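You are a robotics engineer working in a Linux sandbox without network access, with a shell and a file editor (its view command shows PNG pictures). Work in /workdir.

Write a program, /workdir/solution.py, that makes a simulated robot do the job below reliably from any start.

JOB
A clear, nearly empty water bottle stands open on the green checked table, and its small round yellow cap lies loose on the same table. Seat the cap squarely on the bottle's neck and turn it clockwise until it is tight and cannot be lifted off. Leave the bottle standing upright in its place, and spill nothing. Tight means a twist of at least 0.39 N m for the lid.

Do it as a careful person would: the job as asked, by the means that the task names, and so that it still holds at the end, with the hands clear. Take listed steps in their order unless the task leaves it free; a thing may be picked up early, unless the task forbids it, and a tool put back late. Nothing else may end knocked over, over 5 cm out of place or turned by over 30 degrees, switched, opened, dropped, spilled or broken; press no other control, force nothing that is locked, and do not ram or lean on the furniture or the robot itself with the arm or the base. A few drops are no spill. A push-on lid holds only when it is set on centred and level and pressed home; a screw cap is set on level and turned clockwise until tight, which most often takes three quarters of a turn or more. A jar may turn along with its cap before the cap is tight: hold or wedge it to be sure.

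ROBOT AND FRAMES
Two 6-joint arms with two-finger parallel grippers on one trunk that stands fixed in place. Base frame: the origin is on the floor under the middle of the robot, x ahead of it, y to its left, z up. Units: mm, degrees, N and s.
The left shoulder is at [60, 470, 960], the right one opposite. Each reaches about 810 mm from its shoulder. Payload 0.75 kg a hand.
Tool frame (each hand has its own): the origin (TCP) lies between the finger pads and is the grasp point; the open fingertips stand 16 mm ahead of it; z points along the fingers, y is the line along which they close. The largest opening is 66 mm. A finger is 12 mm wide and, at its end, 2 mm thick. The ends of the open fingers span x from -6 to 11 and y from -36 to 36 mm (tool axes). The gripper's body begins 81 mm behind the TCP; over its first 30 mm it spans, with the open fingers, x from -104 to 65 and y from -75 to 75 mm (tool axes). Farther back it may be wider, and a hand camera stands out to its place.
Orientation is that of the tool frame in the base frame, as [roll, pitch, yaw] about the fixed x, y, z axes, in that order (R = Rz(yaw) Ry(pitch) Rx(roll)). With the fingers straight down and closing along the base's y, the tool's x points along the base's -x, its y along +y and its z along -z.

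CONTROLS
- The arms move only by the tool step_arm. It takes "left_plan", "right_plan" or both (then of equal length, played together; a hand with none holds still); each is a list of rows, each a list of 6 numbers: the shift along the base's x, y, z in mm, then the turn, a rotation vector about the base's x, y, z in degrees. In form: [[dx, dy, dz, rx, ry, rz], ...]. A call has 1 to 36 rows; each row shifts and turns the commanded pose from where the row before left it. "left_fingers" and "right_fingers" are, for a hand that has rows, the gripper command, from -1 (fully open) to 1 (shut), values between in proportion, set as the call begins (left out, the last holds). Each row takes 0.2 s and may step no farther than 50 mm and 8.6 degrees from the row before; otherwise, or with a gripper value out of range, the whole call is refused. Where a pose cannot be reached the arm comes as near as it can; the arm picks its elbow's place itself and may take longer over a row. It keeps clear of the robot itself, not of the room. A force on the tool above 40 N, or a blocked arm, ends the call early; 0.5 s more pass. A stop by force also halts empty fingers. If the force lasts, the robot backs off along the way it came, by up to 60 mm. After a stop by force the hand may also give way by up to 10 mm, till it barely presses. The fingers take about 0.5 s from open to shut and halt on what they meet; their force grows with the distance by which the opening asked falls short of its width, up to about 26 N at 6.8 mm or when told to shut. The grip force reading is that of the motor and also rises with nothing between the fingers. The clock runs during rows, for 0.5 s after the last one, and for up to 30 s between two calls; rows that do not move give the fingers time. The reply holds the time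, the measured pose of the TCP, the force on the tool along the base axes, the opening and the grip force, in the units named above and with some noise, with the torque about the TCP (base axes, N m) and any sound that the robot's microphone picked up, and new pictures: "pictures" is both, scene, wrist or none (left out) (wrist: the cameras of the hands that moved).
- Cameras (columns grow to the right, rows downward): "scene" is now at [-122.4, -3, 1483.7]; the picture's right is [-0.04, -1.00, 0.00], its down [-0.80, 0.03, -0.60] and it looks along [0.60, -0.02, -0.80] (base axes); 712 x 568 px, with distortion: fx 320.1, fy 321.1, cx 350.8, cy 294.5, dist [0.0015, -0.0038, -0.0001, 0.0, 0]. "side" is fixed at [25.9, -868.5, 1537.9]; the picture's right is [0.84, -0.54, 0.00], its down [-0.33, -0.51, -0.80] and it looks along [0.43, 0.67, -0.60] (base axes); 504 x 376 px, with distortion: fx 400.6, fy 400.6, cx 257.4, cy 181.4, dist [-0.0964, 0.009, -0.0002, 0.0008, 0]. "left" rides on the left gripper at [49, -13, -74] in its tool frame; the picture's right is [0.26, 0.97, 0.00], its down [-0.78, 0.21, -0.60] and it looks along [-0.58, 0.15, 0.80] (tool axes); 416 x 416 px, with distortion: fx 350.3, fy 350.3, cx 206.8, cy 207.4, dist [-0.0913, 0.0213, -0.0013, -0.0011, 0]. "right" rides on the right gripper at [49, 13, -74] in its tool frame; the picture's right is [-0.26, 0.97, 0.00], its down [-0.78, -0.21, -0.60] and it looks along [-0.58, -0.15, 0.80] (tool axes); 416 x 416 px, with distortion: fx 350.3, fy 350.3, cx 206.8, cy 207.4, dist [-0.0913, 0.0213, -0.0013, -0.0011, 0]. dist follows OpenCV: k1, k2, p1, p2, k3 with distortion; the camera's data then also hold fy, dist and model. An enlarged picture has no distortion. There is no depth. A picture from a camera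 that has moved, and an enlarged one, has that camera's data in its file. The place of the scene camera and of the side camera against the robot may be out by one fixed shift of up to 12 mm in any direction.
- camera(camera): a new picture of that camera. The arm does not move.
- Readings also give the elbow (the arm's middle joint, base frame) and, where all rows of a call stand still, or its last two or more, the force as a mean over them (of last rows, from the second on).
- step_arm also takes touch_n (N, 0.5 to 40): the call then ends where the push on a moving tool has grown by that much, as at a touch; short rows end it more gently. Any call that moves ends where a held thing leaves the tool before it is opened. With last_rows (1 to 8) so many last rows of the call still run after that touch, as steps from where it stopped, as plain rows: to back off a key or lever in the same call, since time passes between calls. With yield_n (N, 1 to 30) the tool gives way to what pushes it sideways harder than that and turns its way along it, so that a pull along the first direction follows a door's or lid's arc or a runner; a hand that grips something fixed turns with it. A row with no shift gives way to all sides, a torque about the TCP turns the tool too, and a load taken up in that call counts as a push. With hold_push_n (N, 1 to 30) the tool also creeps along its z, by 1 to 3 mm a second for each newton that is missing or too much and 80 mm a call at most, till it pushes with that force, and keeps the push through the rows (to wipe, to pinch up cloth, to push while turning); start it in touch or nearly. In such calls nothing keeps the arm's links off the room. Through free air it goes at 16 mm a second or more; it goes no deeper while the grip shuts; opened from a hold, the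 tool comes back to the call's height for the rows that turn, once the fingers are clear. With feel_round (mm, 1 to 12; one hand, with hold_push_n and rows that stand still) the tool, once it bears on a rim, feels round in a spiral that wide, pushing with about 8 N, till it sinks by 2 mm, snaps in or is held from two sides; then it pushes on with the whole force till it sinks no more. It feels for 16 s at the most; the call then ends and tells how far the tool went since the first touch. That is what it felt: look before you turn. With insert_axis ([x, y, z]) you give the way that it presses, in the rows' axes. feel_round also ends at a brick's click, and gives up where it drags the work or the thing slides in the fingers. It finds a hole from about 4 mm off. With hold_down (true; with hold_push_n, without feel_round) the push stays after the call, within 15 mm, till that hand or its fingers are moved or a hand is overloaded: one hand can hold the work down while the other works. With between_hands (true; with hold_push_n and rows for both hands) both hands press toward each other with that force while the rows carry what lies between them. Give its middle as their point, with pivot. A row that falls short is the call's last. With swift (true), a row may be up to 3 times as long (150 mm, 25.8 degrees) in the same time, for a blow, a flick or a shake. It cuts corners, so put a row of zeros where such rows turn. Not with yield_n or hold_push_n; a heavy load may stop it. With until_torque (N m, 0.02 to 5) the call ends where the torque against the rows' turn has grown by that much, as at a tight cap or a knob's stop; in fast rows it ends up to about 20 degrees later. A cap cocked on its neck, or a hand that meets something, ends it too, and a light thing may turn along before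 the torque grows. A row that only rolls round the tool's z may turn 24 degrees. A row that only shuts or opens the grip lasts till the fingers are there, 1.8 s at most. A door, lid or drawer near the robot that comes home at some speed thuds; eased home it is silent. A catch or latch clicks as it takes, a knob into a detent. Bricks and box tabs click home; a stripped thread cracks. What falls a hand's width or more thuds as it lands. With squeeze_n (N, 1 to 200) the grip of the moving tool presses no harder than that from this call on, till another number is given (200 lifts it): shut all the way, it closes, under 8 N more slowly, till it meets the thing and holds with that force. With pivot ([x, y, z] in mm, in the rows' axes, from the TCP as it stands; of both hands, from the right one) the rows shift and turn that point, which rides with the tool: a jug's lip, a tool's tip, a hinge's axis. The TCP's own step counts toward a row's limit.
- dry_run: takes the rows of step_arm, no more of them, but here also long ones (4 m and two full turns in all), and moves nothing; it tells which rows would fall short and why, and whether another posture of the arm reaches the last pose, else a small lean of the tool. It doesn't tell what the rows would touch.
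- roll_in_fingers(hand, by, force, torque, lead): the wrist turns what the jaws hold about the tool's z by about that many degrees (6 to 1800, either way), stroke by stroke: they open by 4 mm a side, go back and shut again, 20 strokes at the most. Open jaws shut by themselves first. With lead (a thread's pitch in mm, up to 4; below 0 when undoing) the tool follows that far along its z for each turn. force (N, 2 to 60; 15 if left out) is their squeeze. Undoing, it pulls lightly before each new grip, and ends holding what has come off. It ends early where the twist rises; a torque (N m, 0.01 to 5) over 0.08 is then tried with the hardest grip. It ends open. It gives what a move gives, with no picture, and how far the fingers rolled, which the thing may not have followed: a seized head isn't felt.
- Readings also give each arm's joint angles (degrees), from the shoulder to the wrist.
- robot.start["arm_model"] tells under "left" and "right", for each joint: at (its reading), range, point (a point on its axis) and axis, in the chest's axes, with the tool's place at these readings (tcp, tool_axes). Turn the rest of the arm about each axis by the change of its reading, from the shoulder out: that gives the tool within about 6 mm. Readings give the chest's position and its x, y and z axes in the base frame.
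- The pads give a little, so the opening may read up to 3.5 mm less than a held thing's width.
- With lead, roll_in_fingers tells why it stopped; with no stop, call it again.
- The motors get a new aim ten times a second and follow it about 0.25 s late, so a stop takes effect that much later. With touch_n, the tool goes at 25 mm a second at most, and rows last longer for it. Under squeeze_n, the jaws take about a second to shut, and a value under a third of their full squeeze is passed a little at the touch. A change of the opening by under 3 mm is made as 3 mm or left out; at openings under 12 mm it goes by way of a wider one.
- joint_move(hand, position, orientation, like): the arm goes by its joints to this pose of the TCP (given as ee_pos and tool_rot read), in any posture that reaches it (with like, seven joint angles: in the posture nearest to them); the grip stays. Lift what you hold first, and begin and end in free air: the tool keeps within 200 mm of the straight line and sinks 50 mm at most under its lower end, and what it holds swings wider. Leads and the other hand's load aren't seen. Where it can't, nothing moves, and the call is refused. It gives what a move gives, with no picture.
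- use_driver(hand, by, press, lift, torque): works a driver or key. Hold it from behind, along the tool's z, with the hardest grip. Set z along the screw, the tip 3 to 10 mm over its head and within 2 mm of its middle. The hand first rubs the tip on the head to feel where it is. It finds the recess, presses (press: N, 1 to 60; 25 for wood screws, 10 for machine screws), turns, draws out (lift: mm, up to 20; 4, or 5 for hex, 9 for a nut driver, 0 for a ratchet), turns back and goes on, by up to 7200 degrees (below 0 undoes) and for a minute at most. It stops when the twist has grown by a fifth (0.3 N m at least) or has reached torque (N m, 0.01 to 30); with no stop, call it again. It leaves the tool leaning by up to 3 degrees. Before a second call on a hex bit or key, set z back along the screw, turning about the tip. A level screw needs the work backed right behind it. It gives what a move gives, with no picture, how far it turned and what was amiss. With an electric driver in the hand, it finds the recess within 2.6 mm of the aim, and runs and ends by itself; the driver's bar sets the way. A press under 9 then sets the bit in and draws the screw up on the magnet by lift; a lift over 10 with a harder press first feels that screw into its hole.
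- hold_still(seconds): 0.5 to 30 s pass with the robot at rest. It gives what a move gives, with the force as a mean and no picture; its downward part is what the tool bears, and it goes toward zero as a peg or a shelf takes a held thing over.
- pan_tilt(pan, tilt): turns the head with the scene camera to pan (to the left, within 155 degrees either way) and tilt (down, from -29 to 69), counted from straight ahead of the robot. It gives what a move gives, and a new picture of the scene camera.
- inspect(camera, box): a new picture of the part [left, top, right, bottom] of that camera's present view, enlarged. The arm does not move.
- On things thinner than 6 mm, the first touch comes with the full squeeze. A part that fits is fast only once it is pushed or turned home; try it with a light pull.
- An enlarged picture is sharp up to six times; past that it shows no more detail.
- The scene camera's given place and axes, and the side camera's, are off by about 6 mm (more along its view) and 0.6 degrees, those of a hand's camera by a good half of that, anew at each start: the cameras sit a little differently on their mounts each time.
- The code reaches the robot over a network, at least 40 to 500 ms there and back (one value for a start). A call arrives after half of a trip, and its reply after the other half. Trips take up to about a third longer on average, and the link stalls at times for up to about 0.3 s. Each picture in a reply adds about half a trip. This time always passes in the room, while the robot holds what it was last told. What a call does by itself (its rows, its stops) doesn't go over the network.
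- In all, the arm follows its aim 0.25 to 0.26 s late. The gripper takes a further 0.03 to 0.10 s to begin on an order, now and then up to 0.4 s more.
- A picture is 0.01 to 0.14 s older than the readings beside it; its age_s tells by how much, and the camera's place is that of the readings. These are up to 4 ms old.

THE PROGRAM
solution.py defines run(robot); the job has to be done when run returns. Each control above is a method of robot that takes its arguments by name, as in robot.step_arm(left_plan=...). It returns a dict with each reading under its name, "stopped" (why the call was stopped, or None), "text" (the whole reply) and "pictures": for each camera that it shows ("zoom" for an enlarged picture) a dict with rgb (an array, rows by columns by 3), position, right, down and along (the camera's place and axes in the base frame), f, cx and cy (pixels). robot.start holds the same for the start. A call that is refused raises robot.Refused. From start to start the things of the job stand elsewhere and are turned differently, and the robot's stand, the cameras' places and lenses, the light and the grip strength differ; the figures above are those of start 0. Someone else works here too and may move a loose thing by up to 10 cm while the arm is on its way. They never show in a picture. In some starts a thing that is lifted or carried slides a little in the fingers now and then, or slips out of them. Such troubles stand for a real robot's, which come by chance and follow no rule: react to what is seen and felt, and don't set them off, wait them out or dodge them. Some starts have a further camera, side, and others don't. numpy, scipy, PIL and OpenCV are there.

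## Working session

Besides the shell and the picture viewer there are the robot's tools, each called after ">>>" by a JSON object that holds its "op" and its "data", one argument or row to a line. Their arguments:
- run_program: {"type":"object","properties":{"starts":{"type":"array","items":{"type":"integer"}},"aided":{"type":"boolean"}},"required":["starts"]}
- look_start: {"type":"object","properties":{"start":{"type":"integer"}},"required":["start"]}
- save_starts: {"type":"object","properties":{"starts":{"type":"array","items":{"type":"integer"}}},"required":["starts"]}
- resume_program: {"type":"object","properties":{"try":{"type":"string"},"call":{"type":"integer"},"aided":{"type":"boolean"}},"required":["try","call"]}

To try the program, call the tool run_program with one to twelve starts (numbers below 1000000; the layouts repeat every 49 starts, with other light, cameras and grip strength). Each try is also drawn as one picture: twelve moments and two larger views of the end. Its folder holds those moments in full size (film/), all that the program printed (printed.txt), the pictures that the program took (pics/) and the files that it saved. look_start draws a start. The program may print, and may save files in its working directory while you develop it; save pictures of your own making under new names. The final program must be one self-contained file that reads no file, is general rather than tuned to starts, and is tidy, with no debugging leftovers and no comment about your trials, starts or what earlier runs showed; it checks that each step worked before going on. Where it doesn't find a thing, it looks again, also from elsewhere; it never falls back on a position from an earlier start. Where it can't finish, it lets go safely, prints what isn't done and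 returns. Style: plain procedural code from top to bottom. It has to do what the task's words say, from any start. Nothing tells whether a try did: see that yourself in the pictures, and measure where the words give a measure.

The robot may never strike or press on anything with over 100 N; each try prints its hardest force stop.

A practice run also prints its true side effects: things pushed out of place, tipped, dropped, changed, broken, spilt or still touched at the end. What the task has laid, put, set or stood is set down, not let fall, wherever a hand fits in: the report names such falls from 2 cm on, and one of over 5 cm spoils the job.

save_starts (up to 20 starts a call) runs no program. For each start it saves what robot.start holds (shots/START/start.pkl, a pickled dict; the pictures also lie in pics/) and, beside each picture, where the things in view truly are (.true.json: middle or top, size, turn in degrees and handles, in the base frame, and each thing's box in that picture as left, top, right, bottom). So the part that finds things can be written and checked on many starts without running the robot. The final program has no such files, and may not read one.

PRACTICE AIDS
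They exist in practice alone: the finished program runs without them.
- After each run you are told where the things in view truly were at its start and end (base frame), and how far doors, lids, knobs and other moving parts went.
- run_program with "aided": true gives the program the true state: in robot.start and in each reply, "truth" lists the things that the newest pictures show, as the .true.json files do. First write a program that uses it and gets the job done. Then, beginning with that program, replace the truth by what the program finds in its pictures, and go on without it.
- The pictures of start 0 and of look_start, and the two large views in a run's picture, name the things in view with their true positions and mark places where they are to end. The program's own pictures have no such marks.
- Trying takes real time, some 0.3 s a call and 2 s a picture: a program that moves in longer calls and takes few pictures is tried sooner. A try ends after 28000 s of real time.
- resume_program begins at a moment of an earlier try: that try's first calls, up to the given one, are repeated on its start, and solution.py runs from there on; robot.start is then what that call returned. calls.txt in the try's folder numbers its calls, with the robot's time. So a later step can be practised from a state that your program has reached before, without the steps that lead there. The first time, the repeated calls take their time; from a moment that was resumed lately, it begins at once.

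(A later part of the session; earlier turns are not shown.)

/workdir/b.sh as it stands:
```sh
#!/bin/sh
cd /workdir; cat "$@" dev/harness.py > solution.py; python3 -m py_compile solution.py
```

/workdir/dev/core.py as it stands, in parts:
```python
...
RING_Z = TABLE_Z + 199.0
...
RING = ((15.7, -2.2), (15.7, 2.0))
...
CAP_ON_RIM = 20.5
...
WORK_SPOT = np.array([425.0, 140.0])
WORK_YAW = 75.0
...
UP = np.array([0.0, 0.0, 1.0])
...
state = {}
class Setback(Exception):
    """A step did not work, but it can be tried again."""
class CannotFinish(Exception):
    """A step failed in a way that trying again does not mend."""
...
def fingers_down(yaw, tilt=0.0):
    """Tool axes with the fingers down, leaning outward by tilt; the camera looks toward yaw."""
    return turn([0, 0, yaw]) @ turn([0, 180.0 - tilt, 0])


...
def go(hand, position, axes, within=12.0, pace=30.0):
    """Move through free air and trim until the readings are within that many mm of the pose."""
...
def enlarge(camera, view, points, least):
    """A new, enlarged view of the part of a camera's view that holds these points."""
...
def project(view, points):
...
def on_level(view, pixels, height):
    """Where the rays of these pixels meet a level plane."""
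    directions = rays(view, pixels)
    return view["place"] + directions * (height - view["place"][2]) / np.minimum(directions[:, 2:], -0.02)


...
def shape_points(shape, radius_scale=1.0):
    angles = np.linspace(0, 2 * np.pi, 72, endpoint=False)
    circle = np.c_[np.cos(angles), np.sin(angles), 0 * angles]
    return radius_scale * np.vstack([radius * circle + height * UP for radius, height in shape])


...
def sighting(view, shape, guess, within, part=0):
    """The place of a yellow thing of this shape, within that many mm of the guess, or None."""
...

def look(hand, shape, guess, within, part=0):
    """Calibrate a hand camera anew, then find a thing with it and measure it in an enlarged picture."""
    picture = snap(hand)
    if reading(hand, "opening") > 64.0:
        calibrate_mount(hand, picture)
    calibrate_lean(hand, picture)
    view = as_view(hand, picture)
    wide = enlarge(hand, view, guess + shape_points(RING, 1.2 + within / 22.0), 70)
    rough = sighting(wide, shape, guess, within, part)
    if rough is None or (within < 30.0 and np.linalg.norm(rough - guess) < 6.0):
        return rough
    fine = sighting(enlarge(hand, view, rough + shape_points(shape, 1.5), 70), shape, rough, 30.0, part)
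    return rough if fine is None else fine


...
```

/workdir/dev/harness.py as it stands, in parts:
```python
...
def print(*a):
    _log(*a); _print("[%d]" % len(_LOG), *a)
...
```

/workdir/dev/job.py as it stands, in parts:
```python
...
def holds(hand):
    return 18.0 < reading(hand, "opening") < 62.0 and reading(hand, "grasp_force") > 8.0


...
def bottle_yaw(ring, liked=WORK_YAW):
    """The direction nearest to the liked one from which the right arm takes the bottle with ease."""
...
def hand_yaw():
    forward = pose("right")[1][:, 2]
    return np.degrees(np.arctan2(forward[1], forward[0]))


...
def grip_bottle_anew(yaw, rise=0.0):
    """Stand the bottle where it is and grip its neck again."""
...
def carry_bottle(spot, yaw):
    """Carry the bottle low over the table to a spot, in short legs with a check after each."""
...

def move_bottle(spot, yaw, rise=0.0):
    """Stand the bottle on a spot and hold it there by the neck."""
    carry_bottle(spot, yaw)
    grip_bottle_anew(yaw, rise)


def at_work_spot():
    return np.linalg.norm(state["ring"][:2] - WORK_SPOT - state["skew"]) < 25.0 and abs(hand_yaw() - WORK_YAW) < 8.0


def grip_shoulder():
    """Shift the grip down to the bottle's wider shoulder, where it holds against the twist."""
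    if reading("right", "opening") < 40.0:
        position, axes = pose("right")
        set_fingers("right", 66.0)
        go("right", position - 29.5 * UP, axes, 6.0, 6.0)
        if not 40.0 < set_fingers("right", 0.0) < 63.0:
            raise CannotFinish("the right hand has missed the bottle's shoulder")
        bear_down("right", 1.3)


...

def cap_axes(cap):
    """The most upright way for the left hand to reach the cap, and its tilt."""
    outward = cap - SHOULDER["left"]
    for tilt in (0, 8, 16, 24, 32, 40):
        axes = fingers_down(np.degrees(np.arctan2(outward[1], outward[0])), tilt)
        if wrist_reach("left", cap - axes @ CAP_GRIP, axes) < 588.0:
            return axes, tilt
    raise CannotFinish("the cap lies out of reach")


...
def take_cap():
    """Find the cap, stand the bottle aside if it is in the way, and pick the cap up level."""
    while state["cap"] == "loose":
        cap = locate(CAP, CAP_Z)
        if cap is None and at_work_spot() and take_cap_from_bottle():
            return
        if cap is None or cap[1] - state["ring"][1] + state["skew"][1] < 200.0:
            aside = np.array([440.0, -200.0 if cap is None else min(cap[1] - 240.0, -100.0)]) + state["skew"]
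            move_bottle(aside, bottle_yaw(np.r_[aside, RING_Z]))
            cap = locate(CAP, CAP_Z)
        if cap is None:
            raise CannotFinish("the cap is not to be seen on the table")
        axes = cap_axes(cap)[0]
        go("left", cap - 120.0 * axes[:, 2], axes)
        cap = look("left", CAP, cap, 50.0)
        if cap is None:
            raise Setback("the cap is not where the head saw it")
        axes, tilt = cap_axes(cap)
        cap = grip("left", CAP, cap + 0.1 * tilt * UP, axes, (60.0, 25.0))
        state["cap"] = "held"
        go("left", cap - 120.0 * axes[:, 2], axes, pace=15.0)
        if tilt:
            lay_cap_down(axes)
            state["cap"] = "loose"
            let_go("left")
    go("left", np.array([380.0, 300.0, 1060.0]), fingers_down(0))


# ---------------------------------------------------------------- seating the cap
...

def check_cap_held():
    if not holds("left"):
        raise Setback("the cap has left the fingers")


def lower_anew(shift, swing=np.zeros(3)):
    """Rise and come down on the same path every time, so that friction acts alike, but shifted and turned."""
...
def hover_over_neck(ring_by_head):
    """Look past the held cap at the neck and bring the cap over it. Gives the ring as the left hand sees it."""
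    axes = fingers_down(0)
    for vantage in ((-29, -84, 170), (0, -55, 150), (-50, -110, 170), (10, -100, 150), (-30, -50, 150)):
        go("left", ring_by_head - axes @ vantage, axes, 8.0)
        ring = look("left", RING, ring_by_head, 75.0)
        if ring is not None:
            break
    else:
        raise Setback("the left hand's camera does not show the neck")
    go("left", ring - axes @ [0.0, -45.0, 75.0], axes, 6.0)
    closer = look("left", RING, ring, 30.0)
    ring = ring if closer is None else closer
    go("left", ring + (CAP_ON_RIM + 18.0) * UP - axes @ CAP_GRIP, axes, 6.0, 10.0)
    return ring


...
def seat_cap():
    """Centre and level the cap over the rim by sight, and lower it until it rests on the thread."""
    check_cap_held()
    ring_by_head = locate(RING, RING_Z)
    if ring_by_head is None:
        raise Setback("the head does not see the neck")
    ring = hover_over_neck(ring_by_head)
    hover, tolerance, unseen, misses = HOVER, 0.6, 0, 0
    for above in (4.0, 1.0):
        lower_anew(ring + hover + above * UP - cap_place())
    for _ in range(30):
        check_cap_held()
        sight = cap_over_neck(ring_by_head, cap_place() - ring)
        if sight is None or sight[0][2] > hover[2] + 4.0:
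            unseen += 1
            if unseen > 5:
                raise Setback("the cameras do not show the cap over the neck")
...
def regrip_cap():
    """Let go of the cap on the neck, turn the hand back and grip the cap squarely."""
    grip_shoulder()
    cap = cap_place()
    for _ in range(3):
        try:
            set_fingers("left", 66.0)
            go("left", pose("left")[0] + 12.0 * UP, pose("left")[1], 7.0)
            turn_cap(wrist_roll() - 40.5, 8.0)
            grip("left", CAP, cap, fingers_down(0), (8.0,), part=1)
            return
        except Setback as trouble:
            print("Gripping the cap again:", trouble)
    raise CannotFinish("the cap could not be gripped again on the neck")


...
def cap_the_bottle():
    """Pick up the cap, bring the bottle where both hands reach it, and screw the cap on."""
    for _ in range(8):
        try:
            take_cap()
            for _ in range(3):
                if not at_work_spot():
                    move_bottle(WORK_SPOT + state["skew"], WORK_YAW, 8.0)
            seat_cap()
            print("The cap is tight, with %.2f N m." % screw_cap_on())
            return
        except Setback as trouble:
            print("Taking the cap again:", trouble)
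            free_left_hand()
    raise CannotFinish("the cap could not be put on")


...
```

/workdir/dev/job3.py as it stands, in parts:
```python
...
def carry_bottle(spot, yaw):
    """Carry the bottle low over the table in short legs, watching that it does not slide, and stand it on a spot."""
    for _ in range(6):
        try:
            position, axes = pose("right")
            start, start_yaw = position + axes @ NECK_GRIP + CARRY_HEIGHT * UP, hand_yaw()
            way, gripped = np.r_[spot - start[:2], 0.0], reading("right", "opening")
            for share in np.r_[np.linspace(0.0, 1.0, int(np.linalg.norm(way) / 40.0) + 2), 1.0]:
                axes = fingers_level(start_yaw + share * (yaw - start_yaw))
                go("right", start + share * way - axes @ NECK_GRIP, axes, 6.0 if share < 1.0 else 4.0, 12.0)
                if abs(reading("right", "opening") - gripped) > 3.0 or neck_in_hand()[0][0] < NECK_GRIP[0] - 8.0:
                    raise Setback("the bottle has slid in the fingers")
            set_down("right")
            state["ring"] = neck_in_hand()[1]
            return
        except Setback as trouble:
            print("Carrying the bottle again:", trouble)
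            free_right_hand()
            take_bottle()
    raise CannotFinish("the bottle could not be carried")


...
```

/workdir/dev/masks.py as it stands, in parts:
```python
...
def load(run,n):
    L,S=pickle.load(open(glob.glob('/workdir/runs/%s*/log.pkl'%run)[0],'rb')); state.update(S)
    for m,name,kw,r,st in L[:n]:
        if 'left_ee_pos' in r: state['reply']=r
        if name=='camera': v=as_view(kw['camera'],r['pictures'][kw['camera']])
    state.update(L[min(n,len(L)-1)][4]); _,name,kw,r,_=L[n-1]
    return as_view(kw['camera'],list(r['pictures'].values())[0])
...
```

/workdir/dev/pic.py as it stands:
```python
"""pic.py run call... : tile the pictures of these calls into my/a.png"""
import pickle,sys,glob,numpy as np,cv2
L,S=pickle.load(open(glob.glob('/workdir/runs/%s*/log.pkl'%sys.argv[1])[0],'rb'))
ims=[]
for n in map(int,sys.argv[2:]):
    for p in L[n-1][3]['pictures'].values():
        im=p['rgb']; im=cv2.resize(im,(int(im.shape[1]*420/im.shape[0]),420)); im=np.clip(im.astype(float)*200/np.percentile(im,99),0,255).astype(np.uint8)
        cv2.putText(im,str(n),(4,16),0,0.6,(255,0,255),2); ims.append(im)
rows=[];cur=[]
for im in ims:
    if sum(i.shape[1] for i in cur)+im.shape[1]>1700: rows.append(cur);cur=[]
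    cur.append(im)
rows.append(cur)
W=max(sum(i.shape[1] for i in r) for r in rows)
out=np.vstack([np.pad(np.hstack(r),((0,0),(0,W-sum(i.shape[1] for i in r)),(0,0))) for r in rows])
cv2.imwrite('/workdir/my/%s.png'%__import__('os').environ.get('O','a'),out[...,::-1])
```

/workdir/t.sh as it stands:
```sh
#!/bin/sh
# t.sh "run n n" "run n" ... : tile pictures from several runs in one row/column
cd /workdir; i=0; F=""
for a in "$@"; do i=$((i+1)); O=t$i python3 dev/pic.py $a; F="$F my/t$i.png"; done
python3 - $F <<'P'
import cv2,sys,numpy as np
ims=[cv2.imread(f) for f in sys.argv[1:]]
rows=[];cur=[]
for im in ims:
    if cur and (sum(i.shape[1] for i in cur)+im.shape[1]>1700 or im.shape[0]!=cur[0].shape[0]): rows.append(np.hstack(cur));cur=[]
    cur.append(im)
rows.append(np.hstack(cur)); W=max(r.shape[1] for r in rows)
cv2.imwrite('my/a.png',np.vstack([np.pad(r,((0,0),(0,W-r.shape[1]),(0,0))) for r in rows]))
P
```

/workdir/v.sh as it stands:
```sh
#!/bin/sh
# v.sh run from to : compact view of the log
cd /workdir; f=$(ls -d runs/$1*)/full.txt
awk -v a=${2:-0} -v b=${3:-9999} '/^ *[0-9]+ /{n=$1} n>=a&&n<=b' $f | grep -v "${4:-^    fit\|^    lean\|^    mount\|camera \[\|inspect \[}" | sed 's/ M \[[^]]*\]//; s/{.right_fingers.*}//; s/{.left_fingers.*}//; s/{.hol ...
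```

>>> {"op": "run_program", "data": {
  "starts": [18,22,26,25,24],
  "aided": true
}}

```text
start 18: the program ran to its end; ended at 365 s after 316 calls; force stops 0; side effects: none; picture: runs/033_start18/film.png
truly, at the start (base frame, mm): water bottle middle [399.0, -126.0, 856.0], turned -69.0 degrees; lid middle [450.0, 150.0, 756.0], turned -90.0 degrees; pen button middle [537.0, -67.0, 755.0], slid to -0.0 (shut 0.0, open 5.0)
truly, at the end (base frame, mm): water bottle middle [402.0, -127.0, 856.0], turned -82.0 degrees; lid middle [402.0, -127.0, 960.0], turned 49.0 degrees; notebook leaf middle [654.0, -322.0, 750.0], its own corners [[561.0, -257.0, 750.0], [561.0, -387.0, 750.0], [746.0, -387.0, 752.0], [746.0, -257.0, 752.0]], 100% lying open
truly, parts that move: pen button slides from 0 (shut) to 5 (open) mm: -0 at the start, -0 to -0 on the way, -0 at the end; printer power button slides from 0 (shut) to 2 (open) mm: -0 at the start, -0 to -0 on the way, -0 at the end; printer test button slides from 0 (shut) to 2 (open) mm: -0 at the start, -0 to -0 on the way, -0 at the end; printer feed button slides from 0 (shut) to 2 (open) mm: -0 at the start, -0 to -0 on the way, -0 at the end; printer lid turns from 0 (shut) to 112 (open) degrees: 0.3 at the start, 0.3 to 0.3 on the way, 0.3 at the end; lid release button slides from 0 (shut) to 3 (open) mm: -0 at the start, -0 to -0 on the way, -0 at the end; dispenser roller turns from 0 (shut) to 360 (open) degrees: 0 at the start, 0 to 0 on the way, 0 at the end; dispenser roller turns from 0 (shut) to 360 (open) degrees: 0 at the start, 0 to 0 on the way, 0 at the end
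[9] FAULT offset ring
[19] Taking the bottle again: the bottle is not where the head saw it
[59] FAULT offset cap
[62] Taking the cap again: the cap is not where the head saw it
[200] The cap is tight, with 0.52 N m.
[248] Gripping the bottle again: the bottle has slid in the fingers
[271] Gripping the bottle again: the bottle has slid in the fingers
[314] The bottle stands in its place, within 4 mm.

start 22: the program ran to its end; ended at 465 s after 334 calls; force stops 0; side effects: none; picture: runs/033_start22/film.png
truly, at the start (base frame, mm): water bottle middle [393.0, -57.0, 856.0], turned 4.0 degrees; lid middle [400.0, 150.0, 756.0], turned -90.0 degrees; ballpoint pen middle [554.0, -48.0, 755.0], turned -73.0 degrees
truly, at the end (base frame, mm): water bottle middle [394.0, -55.0, 856.0], turned 4.0 degrees; lid middle [394.0, -55.0, 960.0], turned 62.0 degrees; notebook leaf middle [604.0, -322.0, 750.0], its own corners [[511.0, -257.0, 750.0], [511.0, -387.0, 750.0], [696.0, -387.0, 752.0], [696.0, -257.0, 752.0]], 100% lying open; packing tape roll middle [594.0, 421.0, 776.0], turned -34.0 degrees; packing tape roll middle [577.0, 552.0, 776.0], turned -38.0 degrees; tape dispenser middle [627.0, 404.0, 783.0], turned -34.0 degrees; tape dispenser middle [609.0, 533.0, 783.0], turned -38.0 degrees
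truly, parts that move: printer power button slides from 0 (shut) to 2 (open) mm: -0 at the start, -0 to -0 on the way, -0 at the end; printer test button slides from 0 (shut) to 2 (open) mm: -0 at the start, -0 to -0 on the way, -0 at the end; pen button slides from 0 (shut) to 5 (open) mm: -0 at the start, -0 to -0 on the way, -0 at the end; printer feed button slides from 0 (shut) to 2 (open) mm: -0 at the start, -0 to -0 on the way, -0 at the end; printer lid turns from 0 (shut) to 112 (open) degrees: 0.3 at the start, 0.3 to 0.3 on the way, 0.3 at the end; lid release button slides from 0 (shut) to 3 (open) mm: -0 at the start, -0 to -0 on the way, -0 at the end; dispenser roller turns from 0 (shut) to 360 (open) degrees: 0 at the start, 0 to 0 on the way, 0 at the end; dispenser roller turns from 0 (shut) to 360 (open) degrees: 0 at the start, 0 to 0 on the way, 0 at the end
[133] FAULT mouth 
[135] Taking the cap again: the cap has left the fingers
[259] The cap is tight, with 0.58 N m.
[332] The bottle stands in its place, within 3 mm.

start 26: the program ran to its end; ended at 1551 s after 1287 calls; force stops 0; side effects: none; picture: runs/033_start26/film.png
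truly, at the start (base frame, mm): water bottle middle [534.0, -100.0, 856.0], turned 105.0 degrees; lid middle [500.0, 100.0, 756.0], turned -90.0 degrees
truly, at the end (base frame, mm): water bottle middle [534.0, -97.0, 856.0], turned 106.0 degrees; lid middle [422.0, 372.0, 756.0], turned -176.0 degrees
truly, parts that move: printer power button slides from 0 (shut) to 2 (open) mm: -0 at the start, -0 to -0 on the way, -0 at the end; printer test button slides from 0 (shut) to 2 (open) mm: -0 at the start, -0 to -0 on the way, -0 at the end; printer feed button slides from 0 (shut) to 2 (open) mm: -0 at the start, -0 to -0 on the way, -0 at the end; pen button slides from 0 (shut) to 5 (open) mm: -0 at the start, -0 to -0 on the way, -0 at the end; printer lid turns from 0 (shut) to 112 (open) degrees: 0.3 at the start, 0.3 to 0.3 on the way, 0.3 at the end; lid release button slides from 0 (shut) to 3 (open) mm: -0 at the start, -0 to -0 on the way, -0 at the end; dispenser roller turns from 0 (shut) to 360 (open) degrees: 0 at the start, 0 to 0 on the way, 0 at the end; dispenser roller turns from 0 (shut) to 360 (open) degrees: 0 at the start, 0 to 0 on the way, 0 at the end
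[60] FAULT drop 
[117] Taking the cap again: the cap has left the fingers
[481] Taking the cap again: the cap does not go onto the neck
[723] Taking the cap again: the cap does not go onto the neck
[955] Taking the cap again: the cap does not go onto the neck
[1018] Taking the cap again: the head does not see the neck
[1080] Taking the cap again: the head does not see the neck
[1140] Taking the cap again: the head does not see the neck
[1199] Taking the cap again: the head does not see the neck
[1215] Not done: the cap could not be put on
[1285] The bottle stands in its place, within 5 mm.

start 25: the program ran to its end; ended at 723 s after 624 calls; force stops 0; side effects: none; picture: runs/033_start25/film.png
truly, at the start (base frame, mm): water bottle middle [590.0, -33.0, 856.0], turned -175.0 degrees; lid middle [450.0, 50.0, 756.0], turned -90.0 degrees; pen button middle [537.0, -167.0, 755.0], slid to -0.0 (shut 0.0, open 5.0)
truly, at the end (base frame, mm): water bottle middle [591.0, -35.0, 856.0], turned -178.0 degrees; lid middle [591.0, -35.0, 960.0], turned 129.0 degrees; pen button middle [537.0, -167.0, 755.0], slid to -0.0 (shut 0.0, open 5.0); notebook leaf middle [654.0, -422.0, 750.0], its own corners [[561.0, -357.0, 750.0], [561.0, -487.0, 750.0], [746.0, -487.0, 752.0], [746.0, -357.0, 752.0]], 100% lying open; packing tape roll middle [627.0, 452.0, 776.0], turned -38.0 degrees; ballpoint pen middle [604.0, -148.0, 755.0], turned -73.0 degrees
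truly, parts that move: pen button slides from 0 (shut) to 5 (open) mm: -0 at the start, -0 to -0 on the way, -0 at the end; printer power button slides from 0 (shut) to 2 (open) mm: -0 at the start, -0 to -0 on the way, -0 at the end; printer test button slides from 0 (shut) to 2 (open) mm: -0 at the start, -0 to -0 on the way, -0 at the end; printer feed button slides from 0 (shut) to 2 (open) mm: -0 at the start, -0 to -0 on the way, -0 at the end; printer lid turns from 0 (shut) to 112 (open) degrees: 0.3 at the start, 0.3 to 0.3 on the way, 0.3 at the end; lid release button slides from 0 (shut) to 3 (open) mm: -0 at the start, -0 to -0 on the way, -0 at the end; dispenser roller turns from 0 (shut) to 360 (open) degrees: 0 at the start, 0 to 0 on the way, 0 at the end; dispenser roller turns from 0 (shut) to 360 (open) degrees: 0 at the start, 0 to 0 on the way, 0 at the end
[177] FAULT highdrop 
[188] Taking the cap again: the cap has left the fingers
[196] Gripping the bottle again: the bottle has slid in the fingers
[379] Taking the cap again: the cameras do not show the cap over the neck
[493] The cap is tight, with 0.58 N m.
[543] Gripping the bottle again: the bottle has slid in the fingers
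[570] Gripping the bottle again: the bottle has slid in the fingers
[622] The bottle stands in its place, within 2 mm.

start 24: the program ran to its end; ended at 398 s after 346 calls; force stops 0; side effects: none; picture: runs/033_start24/film.png
truly, at the start (base frame, mm): water bottle middle [418.0, -142.0, 856.0], turned -47.0 degrees; lid middle [400.0, 150.0, 756.0], turned -90.0 degrees; pen button middle [487.0, -67.0, 755.0], slid to -0.0 (shut 0.0, open 5.0); ballpoint pen middle [554.0, -48.0, 755.0], turned -73.0 degrees
truly, at the end (base frame, mm): water bottle middle [416.0, -144.0, 856.0], turned -56.0 degrees; lid middle [416.0, -144.0, 960.0], turned 8.0 degrees; notebook leaf middle [604.0, -322.0, 750.0], its own corners [[511.0, -257.0, 750.0], [511.0, -387.0, 750.0], [696.0, -387.0, 752.0], [696.0, -257.0, 752.0]], 100% lying open; packing tape roll middle [594.0, 421.0, 776.0], turned -34.0 degrees; packing tape roll middle [577.0, 552.0, 776.0], turned -38.0 degrees; tape dispenser middle [627.0, 404.0, 783.0], turned -34.0 degrees; tape dispenser middle [609.0, 533.0, 783.0], turned -38.0 degrees
truly, parts that move: pen button slides from 0 (shut) to 5 (open) mm: -0 at the start, -0 to -0 on the way, -0 at the end; printer lid turns from 0 (shut) to 112 (open) degrees: 0.3 at the start, 0.3 to 0.3 on the way, 0.3 at the end; printer power button slides from 0 (shut) to 2 (open) mm: -0 at the start, -0 to -0 on the way, -0 at the end; printer test button slides from 0 (shut) to 2 (open) mm: -0 at the start, -0 to -0 on the way, -0 at the end; printer feed button slides from 0 (shut) to 2 (open) mm: -0 at the start, -0 to -0 on the way, -0 at the end; lid release button slides from 0 (shut) to 3 (open) mm: -0 at the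 start, -0 to -0 on the way, -0 at the end; dispenser roller turns from 0 (shut) to 360 (open) degrees: 0 at the start, 0 to 0 on the way, 0 at the end; dispenser roller turns from 0 (shut) to 360 (open) degrees: 0 at the start, 0 to 0 on the way, 0 at the end
[155] FAULT cocked 
[191] The cap is tight, with 0.57 N m.
[221] Gripping the bottle again: the bottle has slid in the fingers
[250] Gripping the bottle again: the bottle has slid in the fingers
[273] Gripping the bottle again: the bottle has slid in the fingers
[344] The bottle stands in its place, within 4 mm.
```

```bash
cd /workdir && ./v.sh 033_start26 60 70 | cut -c1-170; echo ...; ./v.sh 033_start26 105 122 | cut -c1-170; echo ...; ./v.sh 033_start26 940 960 | cut -c1-170; echo ...; ./v.sh 033_start26 1004 1018 "xx" | cut -c1-170 | head -30; python3 dev/sum.py 033_start24 033_start25 | cut -c1-600
```

```text
 60 65.4 L [499.0,95.8,862.1] q7 1.2 F [-1.1,1.9,-7.6] op 29.9/32.8 | bottle [535,-100,857] y105 t0 | lid [498,98,853] y-91 t1
FAULT drop 
 61 67.2 L [499.2,94.9,864.1] q7 1.0 F [26.0,-22.5,-0.7] op 45.0/0.0 | bottle [535,-100,857] y105 t0 | lid [425,51,756] y37 t180
 62 69.0 L [499.2,95.2,864.5] q7 1.0 F [5.9,-3.7,-4.4] op 0.0/25.7 | bottle [535,-100,857] y105 t0 | lid [425,51,756] y37 t180
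 63 72.2 L [383.7,295.7,1077.8] q7 30.6 F [13.4,-8.0,4.5] op 0.0/25.3 | bottle [535,-100,857] y105 t0 | lid [425,51,756] y37 t180
 64 73.4 L [379.4,301.3,1060.2] q7 30.1 F [13.8,-8.7,5.7] op 0.0/25.7 | bottle [535,-100,857] y105 t0 | lid [425,51,756] y37 t180
 65 74.8 R [534.3,-105.3,942.3] q7 42.8 F [15.1,6.8,-11.5] op 29.1/33.3 | bottle [531,-104,863] y105 t3 | lid [425,51,756] y37 t180
 66 76.2 R [535.6,-103.0,954.5] q7 42.9 F [-1.3,-0.8,-9.7] op 29.1/33.3 | bottle [533,-100,875] y105 t1 | lid [425,51,756] y37 t180
 69 78.5 R [518.5,-67.8,958.6] q7 40.4 F [16.4,6.9,-10.4] op 29.1/33.1 | bottle [518,-66,879] y105 t1 | lid [425,51,756] y37 t180
...
 in hand [19.2 0.4 2.9]
107 113.5 R [416.8,145.1,933.4] q7 23.7 F [9.2,13.9,-4.7] op 66.0/0.0 | bottle [415,146,856] y105 t0 | lid [425,51,756] y37 t180
108 114.7 R [417.3,144.3,932.1] q7 24.0 F [8.1,13.1,-7.7] op 66.0/0.1 | bottle [415,146,856] y105 t0 | lid [425,51,756] y37 t180
109 115.9 R [417.4,144.4,932.4] q7 24.0 F [1.9,0.7,-8.3] op 66.0/0.1 | bottle [415,146,856] y105 t0 | lid [425,51,756] y37 t180
110 117.1 R [417.0,146.1,936.4] q7 23.7 F [0.4,-1.4,-5.9] op 66.0/0.2 | bottle [415,146,856] y105 t0 | lid [425,51,756] y37 t180
111 118.3 R [416.7,145.2,934.3] q7 24.0 F [12.2,17.0,-8.2] op 66.0/0.0 | bottle [415,146,856] y105 t0 | lid [425,51,756] y37 t180
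 in hand [18.4 0.3 3.7]
114 120.7 R [417.1,144.9,935.4] q7 24.1 F [-0.3,-1.9,-2.3] op 66.0/0.2 | bottle [415,146,856] y105 t0 | lid [425,51,756] y37 t180
115 122.5 R [417.0,144.9,935.7] q7 24.0 F [2.2,2.8,-1.7] op 40.0/0.2 | bottle [415,146,856] y105 t0 | lid [425,51,756] y37 t180
116 124.3 R [417.1,144.9,936.0] q7 24.1 F [-2.2,-1.9,-0.6] op 30.4/33.3 | bottle [415,146,857] y105 t0 | lid [425,51,756] y37 t180
117 126.1 R [417.0,144.8,935.9] q7 23.9 F [4.3,5.9,0.8] op 30.4/32.9 | bottle [415,146,857] y105 t0 | lid [425,51,756] y37 t180
Taking the cap again: the cap has left the fingers
118 128.1 L [377.6,302.4,1065.2] q7 30.0 F [0.8,-0.1,-2.7] op 66.0/0.2 | bottle [415,146,857] y105 t0 | lid [425,51,756] y37 t180
119 130.2 L [330.7,420.4,1102.4] q7 11.4 F [11.9,-4.1,4.8] op 66.0/0.1 | bottle [415,145,857] y105 t0 | lid [425,51,756] y37 t180
120 pan_tilt [0,48]
...
940 1187.5 L [421.1,142.4,985.2] q7 45.4 F [-0.7,-0.2,0.3] op 30.4/33.1 | bottle [421,145,857] y105 t0 | lid [419,143,974] y122 t180
 cap over neck [0.16,-1.0,24.96,0.72] share 0.42 83
945 1193.2 L [421.0,141.8,981.4] q7 45.5 F [3.5,-4.2,4.4] op 30.4/32.8 | bottle [421,145,857] y105 t0 | lid [418,143,970] y121 t180
 cap over neck [-0.06,1.28,19.93,0.1] share 0.42 83
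950 1198.8 L [421.5,142.3,980.8] q7 45.4 F [-4.6,3.0,1.5] op 30.4/33.0 | bottle [421,145,856] y105 t0 | lid [419,143,970] y121 t180
 cap over neck [0.01,-1.05,20.45,1.03] share 0.51 83
955 1204.4 L [422.1,144.3,980.8] q7 45.2 F [3.7,-3.8,4.0] op 30.4/32.8 | bottle [421,145,857] y105 t0 | lid [420,145,970] y122 t180
Taking the cap again: the cap does not go onto the neck
956 1206.6 L [422.7,143.7,1057.6] q7 44.2 F [-17.3,16.2,-11.4] op 30.4/32.9 | bottle [421,145,857] y105 t0 | lid [420,145,1046] y121 t180
957 1209.2 L [421.4,369.7,1057.6] q7 17.5 F [16.2,-5.4,5.4] op 30.4/32.5 | bottle [421,145,857] y105 t0 | lid [419,368,1047] y121 t178
958 1211.4 L [416.4,370.7,890.4] q7 19.2 F [2.1,0.4,6.9] op 30.4/33.6 | bottle [421,145,857] y105 t0 | lid [415,371,879] y122 t179
959 1213.8 L [416.1,372.9,795.9] q7 19.9 F [2.1,-1.2,6.9] op 30.4/32.9 | bottle [421,145,857] y105 t0 | lid [415,374,785] y123 t180
960 1215.0 L [417.7,372.0,795.4] q7 19.9 F [-9.3,3.6,3.1] op 30.4/33.0 | bottle [421,145,857] y105 t0 | lid [416,373,784] y123 t180
...
1004 inspect ['scene',[155,207,275,302]]
1005 pan_tilt [10,42]
1006 camera ['scene']
1007 inspect ['scene',[219,222,560,494]]
1008 inspect ['scene',[284,263,403,358]]
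 fit ring 446 0.51 [1043.8 267.3 308.9] 0.73
 fit ring 446 0.51 [1043.8 267.3 308.9] 0.73
1009 inspect ['scene',[278,257,398,352]]
 fit ring 435 0.5 [1020.2 262. 333.9] 0.73
 fit ring 435 0.5 [1020.2 262. 333.9] 0.73
1010 inspect ['scene',[226,219,345,314]]
1011 inspect ['scene',[210,232,329,327]]
1012 pan_tilt [-10,54]
1013 camera ['scene']
1014 inspect ['scene',[156,152,476,407]]
1015 inspect ['scene',[192,203,311,298]]
 fit ring 551 0.5 [955.7 273.7 428.7] 0.71
 fit ring 551 0.5 [955.7 273.7 428.7] 0.71
1016 inspect ['scene',[184,199,303,294]]
 fit ring 554 0.51 [963.5 275.7 420.8] 0.68
 fit ring 554 0.51 [963.5 275.7 420.8] 0.68
1017 inspect ['scene',[123,167,242,262]]
1018 inspect ['scene',[99,188,218,283]]
Taking the cap again: the head does not see the neck
033_start24 grip [32.7, 32.8] skew [-28.  13.] tilt 4 lift 37.0  
    (-0.7,3.2,30,t-0,s0.7) (-2.0,2.5,25,t-0,s0.7) (0.3,1.9,26,t-0,s0.7) (-1.1,0.5,24,t-0,s0.7) (-0.0,2.0,25,t-0,s0.7) (-0.2,0.5,24,t0,s0.7) T53 T106 T161 T216 T271 T293 .02 .25 .39 .43 .48 .49 .56 .57 P13/13/0
033_start25 grip [33.7, 33.9] skew [20. -3.] tilt 2 lift 36.0 ['178:heard: thud'] 
    (-5.0,1.7,29,t2,s0.7) (-3.5,1.4,25,t1,s0.8) (-1.6,1.0,23,t1,s0.8) (0.2,1.0,24,t0,s0.9) S0.2 T56 T111 T165 T221 T255 .12 .42 .52 .56 .6 P14/14/-0
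```

```bash
cd /workdir && ./v.sh 033_start26 960 1004 "camera \[\|mount\|lean" | cut -c1-150 | tail -22; ./t.sh "033_start26 762 763 1003 1008"; ./v.sh 033_start26 760 768 "xx" | cut -c1-150
```

```text
 in hand [ 0.5 0.4 36.1]
988 1244.7 L [419.7,372.9,767.5] q7 1.8 F [-0.8,0.1,5.6] op 65.5/0.0 | bottle [420,146,857] y105 t0 | lid [419,373,756] y123 t180
989 1245.9 L [423.6,369.8,767.4] q7 2.1 F [-11.4,3.5,4.7] op 65.5/0.0 | bottle [420,146,857] y105 t0 | lid [419,373,756] y123 t180
990 1247.1 L [420.2,371.9,766.1] q7 2.8 F [10.0,-3.8,-2.8] op 65.5/0.3 | bottle [420,146,857] y105 t0 | lid [419,373,756] y123 t180
991 1248.3 L [422.6,370.9,767.6] q7 2.1 F [-4.2,0.6,-6.1] op 65.5/0.1 | bottle [420,146,857] y105 t0 | lid [419,373,756] y123 t180
993 inspect ['left',[81,22,333,273]]
 fit cap 28548 0.99 [419.8 371.1 756.3] 0.86
 in hand [ 2.7 -0.5 11.3]
994 1250.9 L [423.9,370.9,768.0] q7 2.1 F [4.3,-2.3,1.4] op 65.5/0.1 | bottle [420,146,857] y105 t0 | lid [419,373,756] y123 t180
995 1252.7 L [423.8,370.6,768.1] q7 1.8 F [-1.9,-0.2,-0.1] op 39.5/0.0 | bottle [420,146,857] y105 t0 | lid [419,373,756] y123 t180
996 1254.5 L [423.5,369.9,768.1] q7 1.6 F [-1.1,-0.9,0.3] op 30.4/33.7 | bottle [420,146,857] y105 t0 | lid [419,373,757] y123 t180
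997 1257.1 L [421.3,371.7,873.9] q7 1.0 F [1.0,0.8,-10.6] op 30.4/32.5 | bottle [420,146,857] y105 t0 | lid [416,373,863] y121 t179
998 1259.5 L [389.3,296.1,1061.8] q7 28.5 F [1.9,1.3,-7.7] op 30.4/33.1 | bottle [420,146,857] y105 t0 | lid [383,295,1051] y136 t179
999 pan_tilt [0,48]
1001 inspect ['scene',[187,178,514,439]]
1002 inspect ['scene',[239,230,358,325]]
 fit ring 484 0.5 [980.2 268.6 388.7] 0.71
 fit ring 484 0.5 [980.2 268.6 388.7] 0.71
1003 inspect ['scene',[233,225,352,320]]
 fit ring 482 0.5 [977.3 267.7 391.6] 0.73
 fit ring 482 0.5 [977.3 267.7 391.6] 0.73
1004 inspect ['scene',[155,207,275,302]]
760 camera ['left']
 mount left [0.5 0.7 0.7] [-0. 0.2 0. -0.2]
 lean left [1. 1. 1. 1. 1.] [-1.3 0.6 0.6] [ 7.5 -3.8 0.9] 4372
761 inspect ['left',[78,28,327,277]]
 fit cap 28652 0.99 [419.3 365.1 756.6] 0.9
 in hand [ 1. -0.8 11.2]
762 946.7 L [420.6,365.4,767.9] q7 2.2 F [6.3,-1.3,-0.8] op 66.0/0.0 
763 948.5 L [420.3,365.1,767.9] q7 2.2 F [2.4,-1.5,-1.3] op 40.0/0.1 
764 950.4 L [420.4,365.9,767.9] q7 2.5 F [0.6,0.3,0.9] op 30.4/32.6 | bottle [420,145,857] y105 t0 | lid [419,368,757] y105 t180
765 953.0 L [419.9,364.6,874.5] q7 1.1 F [2.0,0.3,-9.7] op 30.4/32.9 | bottle [420,145,857] y105 t0 | lid [418,365,863] y104 t179
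766 955.5 L [388.1,295.1,1063.2] q7 28.4 F [3.4,-0.8,-7.1] op 30.4/33.5 | bottle [420,145,857] y105 t0 | lid [385,294,1052] y118 t180
767 pan_tilt [0,48]
768 camera ['scene']
```

```bash
cd /workdir && ./t.sh "033_start26 770 1003 1008 993"
```

```text
(no output)
```

View /workdir/my/a.png

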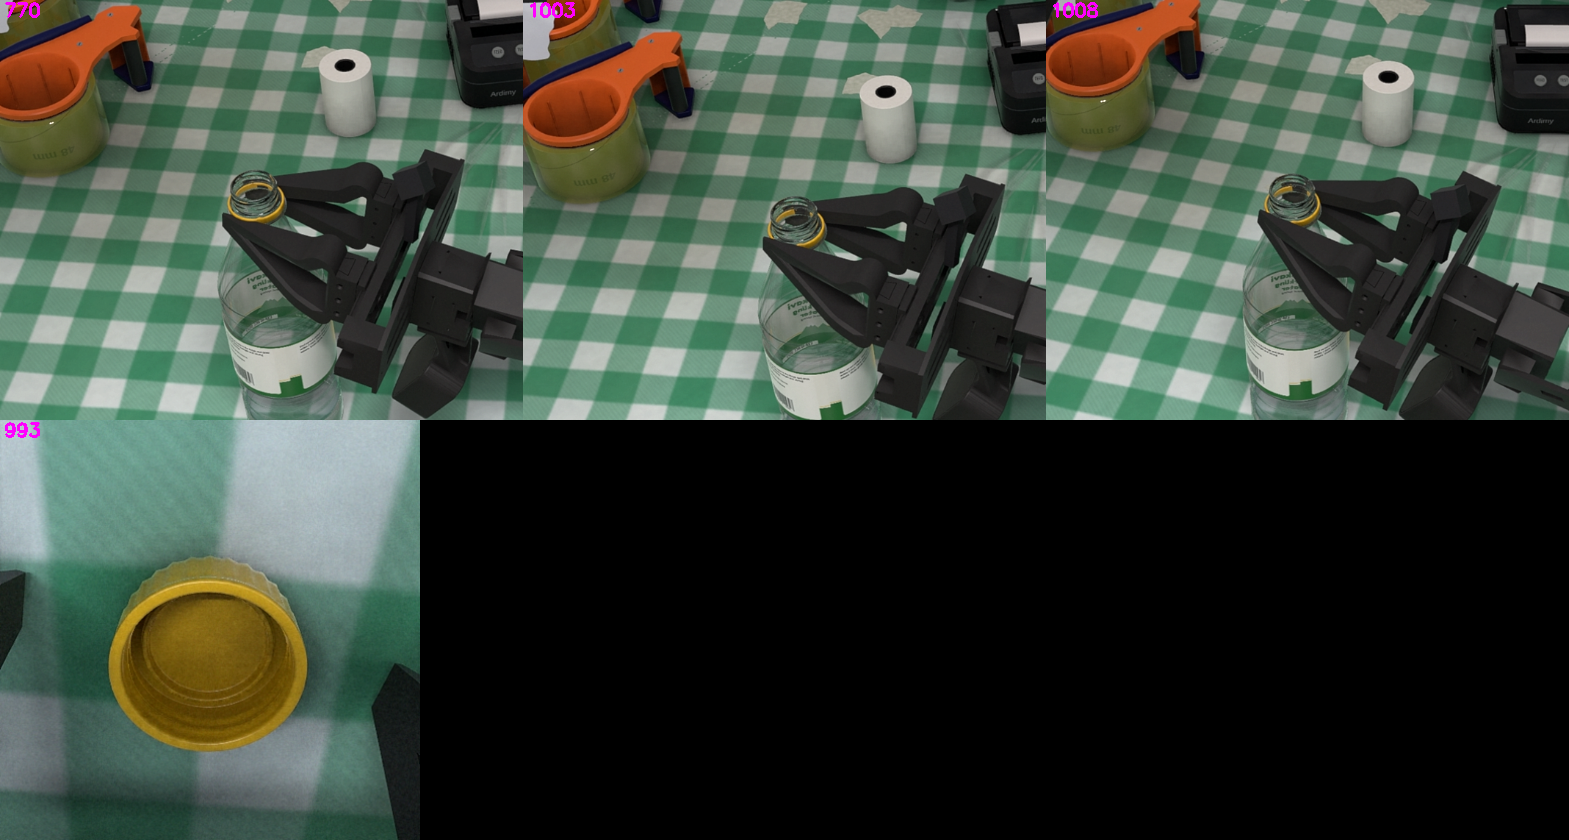

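```bash
cd /workdir && cat > dev/capslide.py <<'E'
import pickle,sys,glob,numpy as np
from scipy.spatial.transform import Rotation as R
tot=0;N=0;worst=[]
for d in sorted(sum([glob.glob('/workdir/runs/%s*'%a) for a in sys.argv[1:]],[])):
    L,S=pickle.load(open(d+'/log.pkl','rb')); prev=None; mx=0; mt=0
    for n,name,kw,r,st in L:
        if name!='step_arm': continue
        c=[t for t in r.get('truth') or [] if t['name']=='lid']
        if not (20<r['left_opening']<38 and st['cap']=='held'): prev=None; continue
        if not c: continue
        v=(r['left_ee_pos'][2]-c[0]['centre'][2],r['left_opening'],r['clock'],c[0]['tilt'],np.array(r['left_ee_pos']))
        if prev:
            tot+=v[2]-prev[2]
            if np.linalg.norm(v[4]-prev[4])<60: mx=max(mx,abs(v[0]-prev[0]))
            mt=max(mt,abs(v[1]-prev[1]))
        prev=v
    N+=1; worst.append((round(mx,1),round(mt,1)))
print(N,'runs, cap held %.0f s'%tot,'largest step of height in hand',sorted(w[0] for w in worst)[-5:],'of opening',sorted(w[1] for w in worst)[-5:])
E
python3 dev/capslide.py 028 029 030 031
python3 - <<'E'
p='/workdir/dev/job.py'; s=open(p).read()
def sub(a,b):
    global s
    assert s.count(a)==1,(s.count(a),a); s=s.replace(a,b)
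sub('''            for _ in range(3):
                if not at_work_spot():
                    move_bottle(WORK_SPOT + state["skew"], WORK_YAW, 8.0)
''','''            bring_bottle_to_work()
''')
sub('''def move_bottle(spot, yaw, rise=0.0):
    """Stand the bottle on a spot and hold it there by the neck."""
    carry_bottle(spot, yaw)
    grip_bottle_anew(yaw, rise)


''','')
sub('''def grip_shoulder():''','''def bring_bottle_to_work():
    """Stand the bottle where both hands reach it and hold it there, the right hand tipped clear of the left."""
    for _ in range(3):
        if not at_work_spot():
            carry_bottle(WORK_SPOT + state["skew"], WORK_YAW)
        grip_bottle_anew(WORK_YAW, 8.0)
        if at_work_spot():
            return
    raise CannotFinish("the bottle could not be brought within reach of both hands")


def grip_shoulder():''')
sub('''            move_bottle(aside, bottle_yaw(np.r_[aside, RING_Z]))
''','''            carry_bottle(aside, bottle_yaw(np.r_[aside, RING_Z]))
            grip_bottle_anew(hand_yaw())
''')
sub('''    go("left", np.array([380.0, 300.0, 1060.0]), fingers_down(0))
''','''    go("left", np.array([380.0, 300.0, 1060.0]), fingers_down(0))
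    check_cap_held()
''')
sub('''def check_cap_held():
    if not holds("left"):
        raise Setback("the cap has left the fingers")


''','')
sub('''def cap_axes(cap):''','''def check_cap_held():
    if not holds("left"):
        raise Setback("the cap has left the fingers")


def cap_axes(cap):''')
sub("    for _ in range(8):\n        try:\n            take_cap()","    for _ in range(6):\n        try:\n            take_cap()")
open(p,'w').write(s)
E
./b.sh dev/core.py dev/job.py; ./v.sh 033_start25 300 385 "camera \[\|mount\|lean\|inspect\|fit r" | cut -c1-150 | grep -v "^ *[0-9]* [0-9.]* R" | tail -42
```

```text
42 runs, cap held 7705 s largest step of height in hand [1.2, 1.3, 1.4, 1.7, 1.9] of opening [0.4, 0.4, 0.4, 0.5, 0.6]
 in hand [13.6 1.2 -0.6]
 in hand [15.5 -0.1 4.7]
337 pan_tilt [0,48]
341 365.0 L [387.6,222.5,1119.1] q7 38.2 F [-13.6,11.5,-12.3] op 30.1/33.0 | bottle [421,148,857] y-177 t0 | lid [384,223,1109] y1 t1
345 367.6 L [404.9,197.5,1060.9] q7 36.4 F [2.2,-1.3,7.4] op 30.1/32.8 | bottle [421,148,857] y-177 t0 | lid [402,198,1051] y-2 t1
348 370.6 L [407.8,151.0,1033.9] q7 41.1 F [-14.4,13.9,-5.9] op 30.1/33.2 | bottle [421,148,857] y-177 t0 | lid [405,151,1024] y-2 t1
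349 375.4 L [409.7,149.1,1025.7] q7 41.0 F [9.0,-8.1,5.9] op 30.1/33.0 | bottle [421,148,857] y-177 t0 | lid [406,149,1015] y-2 t1
350 380.3 L [406.8,153.4,1026.8] q7 41.0 F [-5.9,4.9,-2.1] op 29.8/32.7 | bottle [421,148,857] y-177 t0 | lid [403,154,1017] y1 t1
 fit neck scene [-3.5 -1. 3.4] 1.0
355 386.1 L [407.0,154.0,1022.7] q7 40.8 F [-10.3,7.6,-5.8] op 29.8/33.1 | bottle [421,147,857] y-177 t0 | lid [403,154,1013] y0 t1
 fit neck scene [-2.1 -0.6 1.8] 1.0
360 391.9 L [407.3,152.8,1018.4] q7 40.7 F [2.9,-2.6,2.2] op 29.8/32.9 | bottle [421,147,857] y-177 t0 | lid [403,153,1008] y0 t1
 fit neck scene [-3.1 -0.9 2.8] 1.0
365 397.7 L [407.0,153.5,1015.0] q7 40.7 F [6.6,-6.5,5.5] op 29.8/33.0 | bottle [421,147,856] y-177 t0 | lid [403,154,1005] y0 t1
 fit neck scene [-4.9 -1.4 4.7] 1.0
370 403.6 L [406.8,154.3,1012.2] q7 41.0 F [-13.1,10.7,-7.3] op 29.8/32.7 | bottle [421,147,856] y-177 t0 | lid [403,154,1002] y1 t1
 fit neck scene [-4.2 -1.1 3.8] 1.0
375 409.4 L [406.7,153.6,1007.9] q7 41.0 F [-12.1,10.0,-5.9] op 29.8/32.9 | bottle [421,147,856] y-177 t0 | lid [402,154,998] y1 t1
 fit neck scene [-3.9 -1. 3.5] 1.0
Taking the cap again: the cameras do not show the cap over the neck
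380 412.2 L [407.1,153.1,1058.3] q7 41.5 F [-17.3,15.2,-10.1] op 29.8/32.7 | bottle [421,147,856] y-177 t0 | lid [403,153,1049] y1 t1
381 414.9 L [419.5,370.8,1055.5] q7 13.4 F [14.6,-4.2,4.6] op 29.8/33.2 | bottle [421,147,856] y-177 t0 | lid [414,372,1046] y0 t1
382 417.1 L [415.3,372.6,890.2] q7 11.9 F [2.4,-0.3,6.0] op 29.8/32.8 | bottle [421,147,856] y-177 t0 | lid [410,373,881] y-1 t1
383 418.4 L [416.3,370.7,884.5] q7 12.1 F [-13.5,4.2,-0.6] op 29.8/32.5 | bottle [421,147,856] y-177 t0 | lid [411,372,875] y-1 t1
384 420.6 L [421.6,367.0,798.4] q7 12.1 F [2.3,-0.7,5.6] op 29.8/33.0 | bottle [421,147,856] y-177 t0 | lid [416,367,789] y-1 t0
385 421.8 L [421.5,367.0,793.3] q7 12.0 F [-0.4,-0.5,5.7] op 29.8/33.2 | bottle [421,147,856] y-177 t0 | lid [415,367,784] y-1 t1
```

```bash
cd /workdir && ./v.sh 033_start25 337 348 "mount" | cut -c1-150; cat > dev/leftring.py <<'E'
import pickle,sys,glob,re,numpy as np
np.set_printoptions(precision=0,suppress=True,linewidth=200)
rows=[]
for d in sorted(sum([glob.glob('/workdir/runs/%s*'%a) for a in sys.argv[1:]],[])):
    T=open(d+'/full.txt').read().split('\n'); cam=None; fits=[]; last=None; seat=None
    for l in T:
        m=re.match(r" *\d+ (inspect|camera) \['(\w+)'",l)
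        if m: cam=m.group(2)
        m=re.match(r" *\d+ +[\d.]+ L \[([^\]]*)\]",l)
        if m: last=np.array(m.group(1).split(','),float)
        m=re.match(r"    fit ring \d+ [\d.]+ \[([^\]]*)\] ([\d.]+)",l)
        if m and cam=='left' and float(m.group(2))>0.6:
            p=np.array(m.group(1).split(),float)
            if abs(p[2]-949)<45: fits.append(p)
        if l.startswith('    turned') and seat is None: seat=last; break
    if fits and seat is not None: rows.append((fits[-1][2]-949,seat[2]-12-13-949))
rows=np.array(rows); print('seen z',np.sort(rows[:,0])); print('true z as read',np.sort(rows[:,1]))
E
python3 dev/leftring.py 029 030 031
```

```text
337 pan_tilt [0,48]
338 camera ['scene']
339 inspect ['scene',[191,182,509,436]]
340 inspect ['scene',[237,237,356,332]]
 fit ring 330 0.69 [685.4 207.7 699. ] 0.66
 fit ring 886 0.31 [414.1 137.4 952.9] 1.0
 fit ring 330 0.69 [685.4 207.7 699. ] 0.66
 fit ring 886 0.31 [414.1 137.4 952.9] 1.0
341 365.0 L [387.6,222.5,1119.1] q7 38.2 F [-13.6,11.5,-12.3] op 30.1/33.0 | bottle [421,148,857] y-177 t0 | lid [384,223,1109] y1 t1
342 camera ['left']
 lean left [1. 1. 1. 1. 1.] [ 1.3 -0.6 1.2] [-1.3 -6.3 4. ] 1956
343 inspect ['left',[0,0,244,244]]
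 fit ring 1005 0.2 [405.9 151.8 987.5] 0.61
 fit ring 1005 0.2 [405.9 151.8 987.5] 0.61
344 inspect ['left',[25,0,117,92]]
 fit ring 5642 0.17 [404.2 152.9 993.4] 0.51
 fit ring 5308 0.17 [416. 144.9 953.4] 1.0
345 367.6 L [404.9,197.5,1060.9] q7 36.4 F [2.2,-1.3,7.4] op 30.1/32.8 | bottle [421,148,857] y-177 t0 | lid [402,198,1051] y-2 t1
346 camera ['left']
 lean left [1. 1. 1. 1. 1.] [ 1.5 -0.7 0.9] [-3. -7. 3.4] 2227
347 inspect ['left',[0,0,218,218]]
 fit ring 1856 0.18 [409.4 149.7 979. ] 0.6
 fit ring 1856 0.18 [409.4 149.7 979. ] 0.6
348 370.6 L [407.8,151.0,1033.9] q7 41.1 F [-14.4,13.9,-5.9] op 30.1/33.2 | bottle [421,148,857] y-177 t0 | lid [405,151,1024] y-2 t1
seen z [ 0.  1.  1.  1.  2.  2.  2.  2.  2.  2.  2.  3.  3.  3.  3.  3.  3.  3.  3.  3.  3.  3.  3.  3.  3.  4.  4.  4.  4.  4.  4.  4.  5.  5.  6. 11.]
true z as read [-4. -3. -3. -3. -3. -3. -3. -3. -2. -2. -2. -2. -2. -2. -2. -2. -2. -2. -2. -2. -2. -1. -1. -1. -1. -1. -1. -1. -1. -1. -0.  0.  0.  1.  2.  2.]
```

```bash
cd /workdir && python3 - <<'E'
def sub(a,b):
    global s
    assert s.count(a)==1,(s.count(a),a); s=s.replace(a,b)
p='dev/core.py'; s=open(p).read()
sub('''def look(hand, shape, guess, within, part=0):
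    """Calibrate a hand camera anew, then find a thing with it and measure it in an enlarged picture."""''','''def look(hand, shape, guess, within, part=0, height=None):
    """Calibrate a hand camera anew and measure a thing with it, on the level of its height if that is known."""''')
sub('''    rough = sighting(wide, shape, guess, within, part)
    if rough is None or (within < 30.0 and np.linalg.norm(rough - guess) < 6.0):
        return rough
    fine = sighting(enlarge(hand, view, rough + shape_points(shape, 1.5), 70), shape, rough, 30.0, part)
    return rough if fine is None else fine
''','''    place = sighting(wide, shape, guess, within, part)
    if place is None:
        return None
    if within >= 30.0 or np.linalg.norm(place - guess) > 6.0:
        fine = sighting(enlarge(hand, view, place + shape_points(shape, 1.5), 70), shape, place, 45.0, part)
        place = place if fine is None else fine
    return place if height is None else on_level(view, project(view, place), height)[0]
''')
open(p,'w').write(s)
p='dev/job.py'; s=open(p).read()
sub('look("left", RING, ring_by_head, 75.0)','look("left", RING, ring_by_head, 75.0, height=RING_Z)')
sub('look("left", RING, ring, 30.0)','look("left", RING, ring, 30.0, height=RING_Z)')
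sub('for above in (4.0, 1.0):','for above in (6.0, 2.0):')
sub('(CAP_ON_RIM + 18.0) * UP','(CAP_ON_RIM + 20.0) * UP')
open(p,'w').write(s)
E
./b.sh dev/core.py dev/job.py
```

```text
(no output)
```

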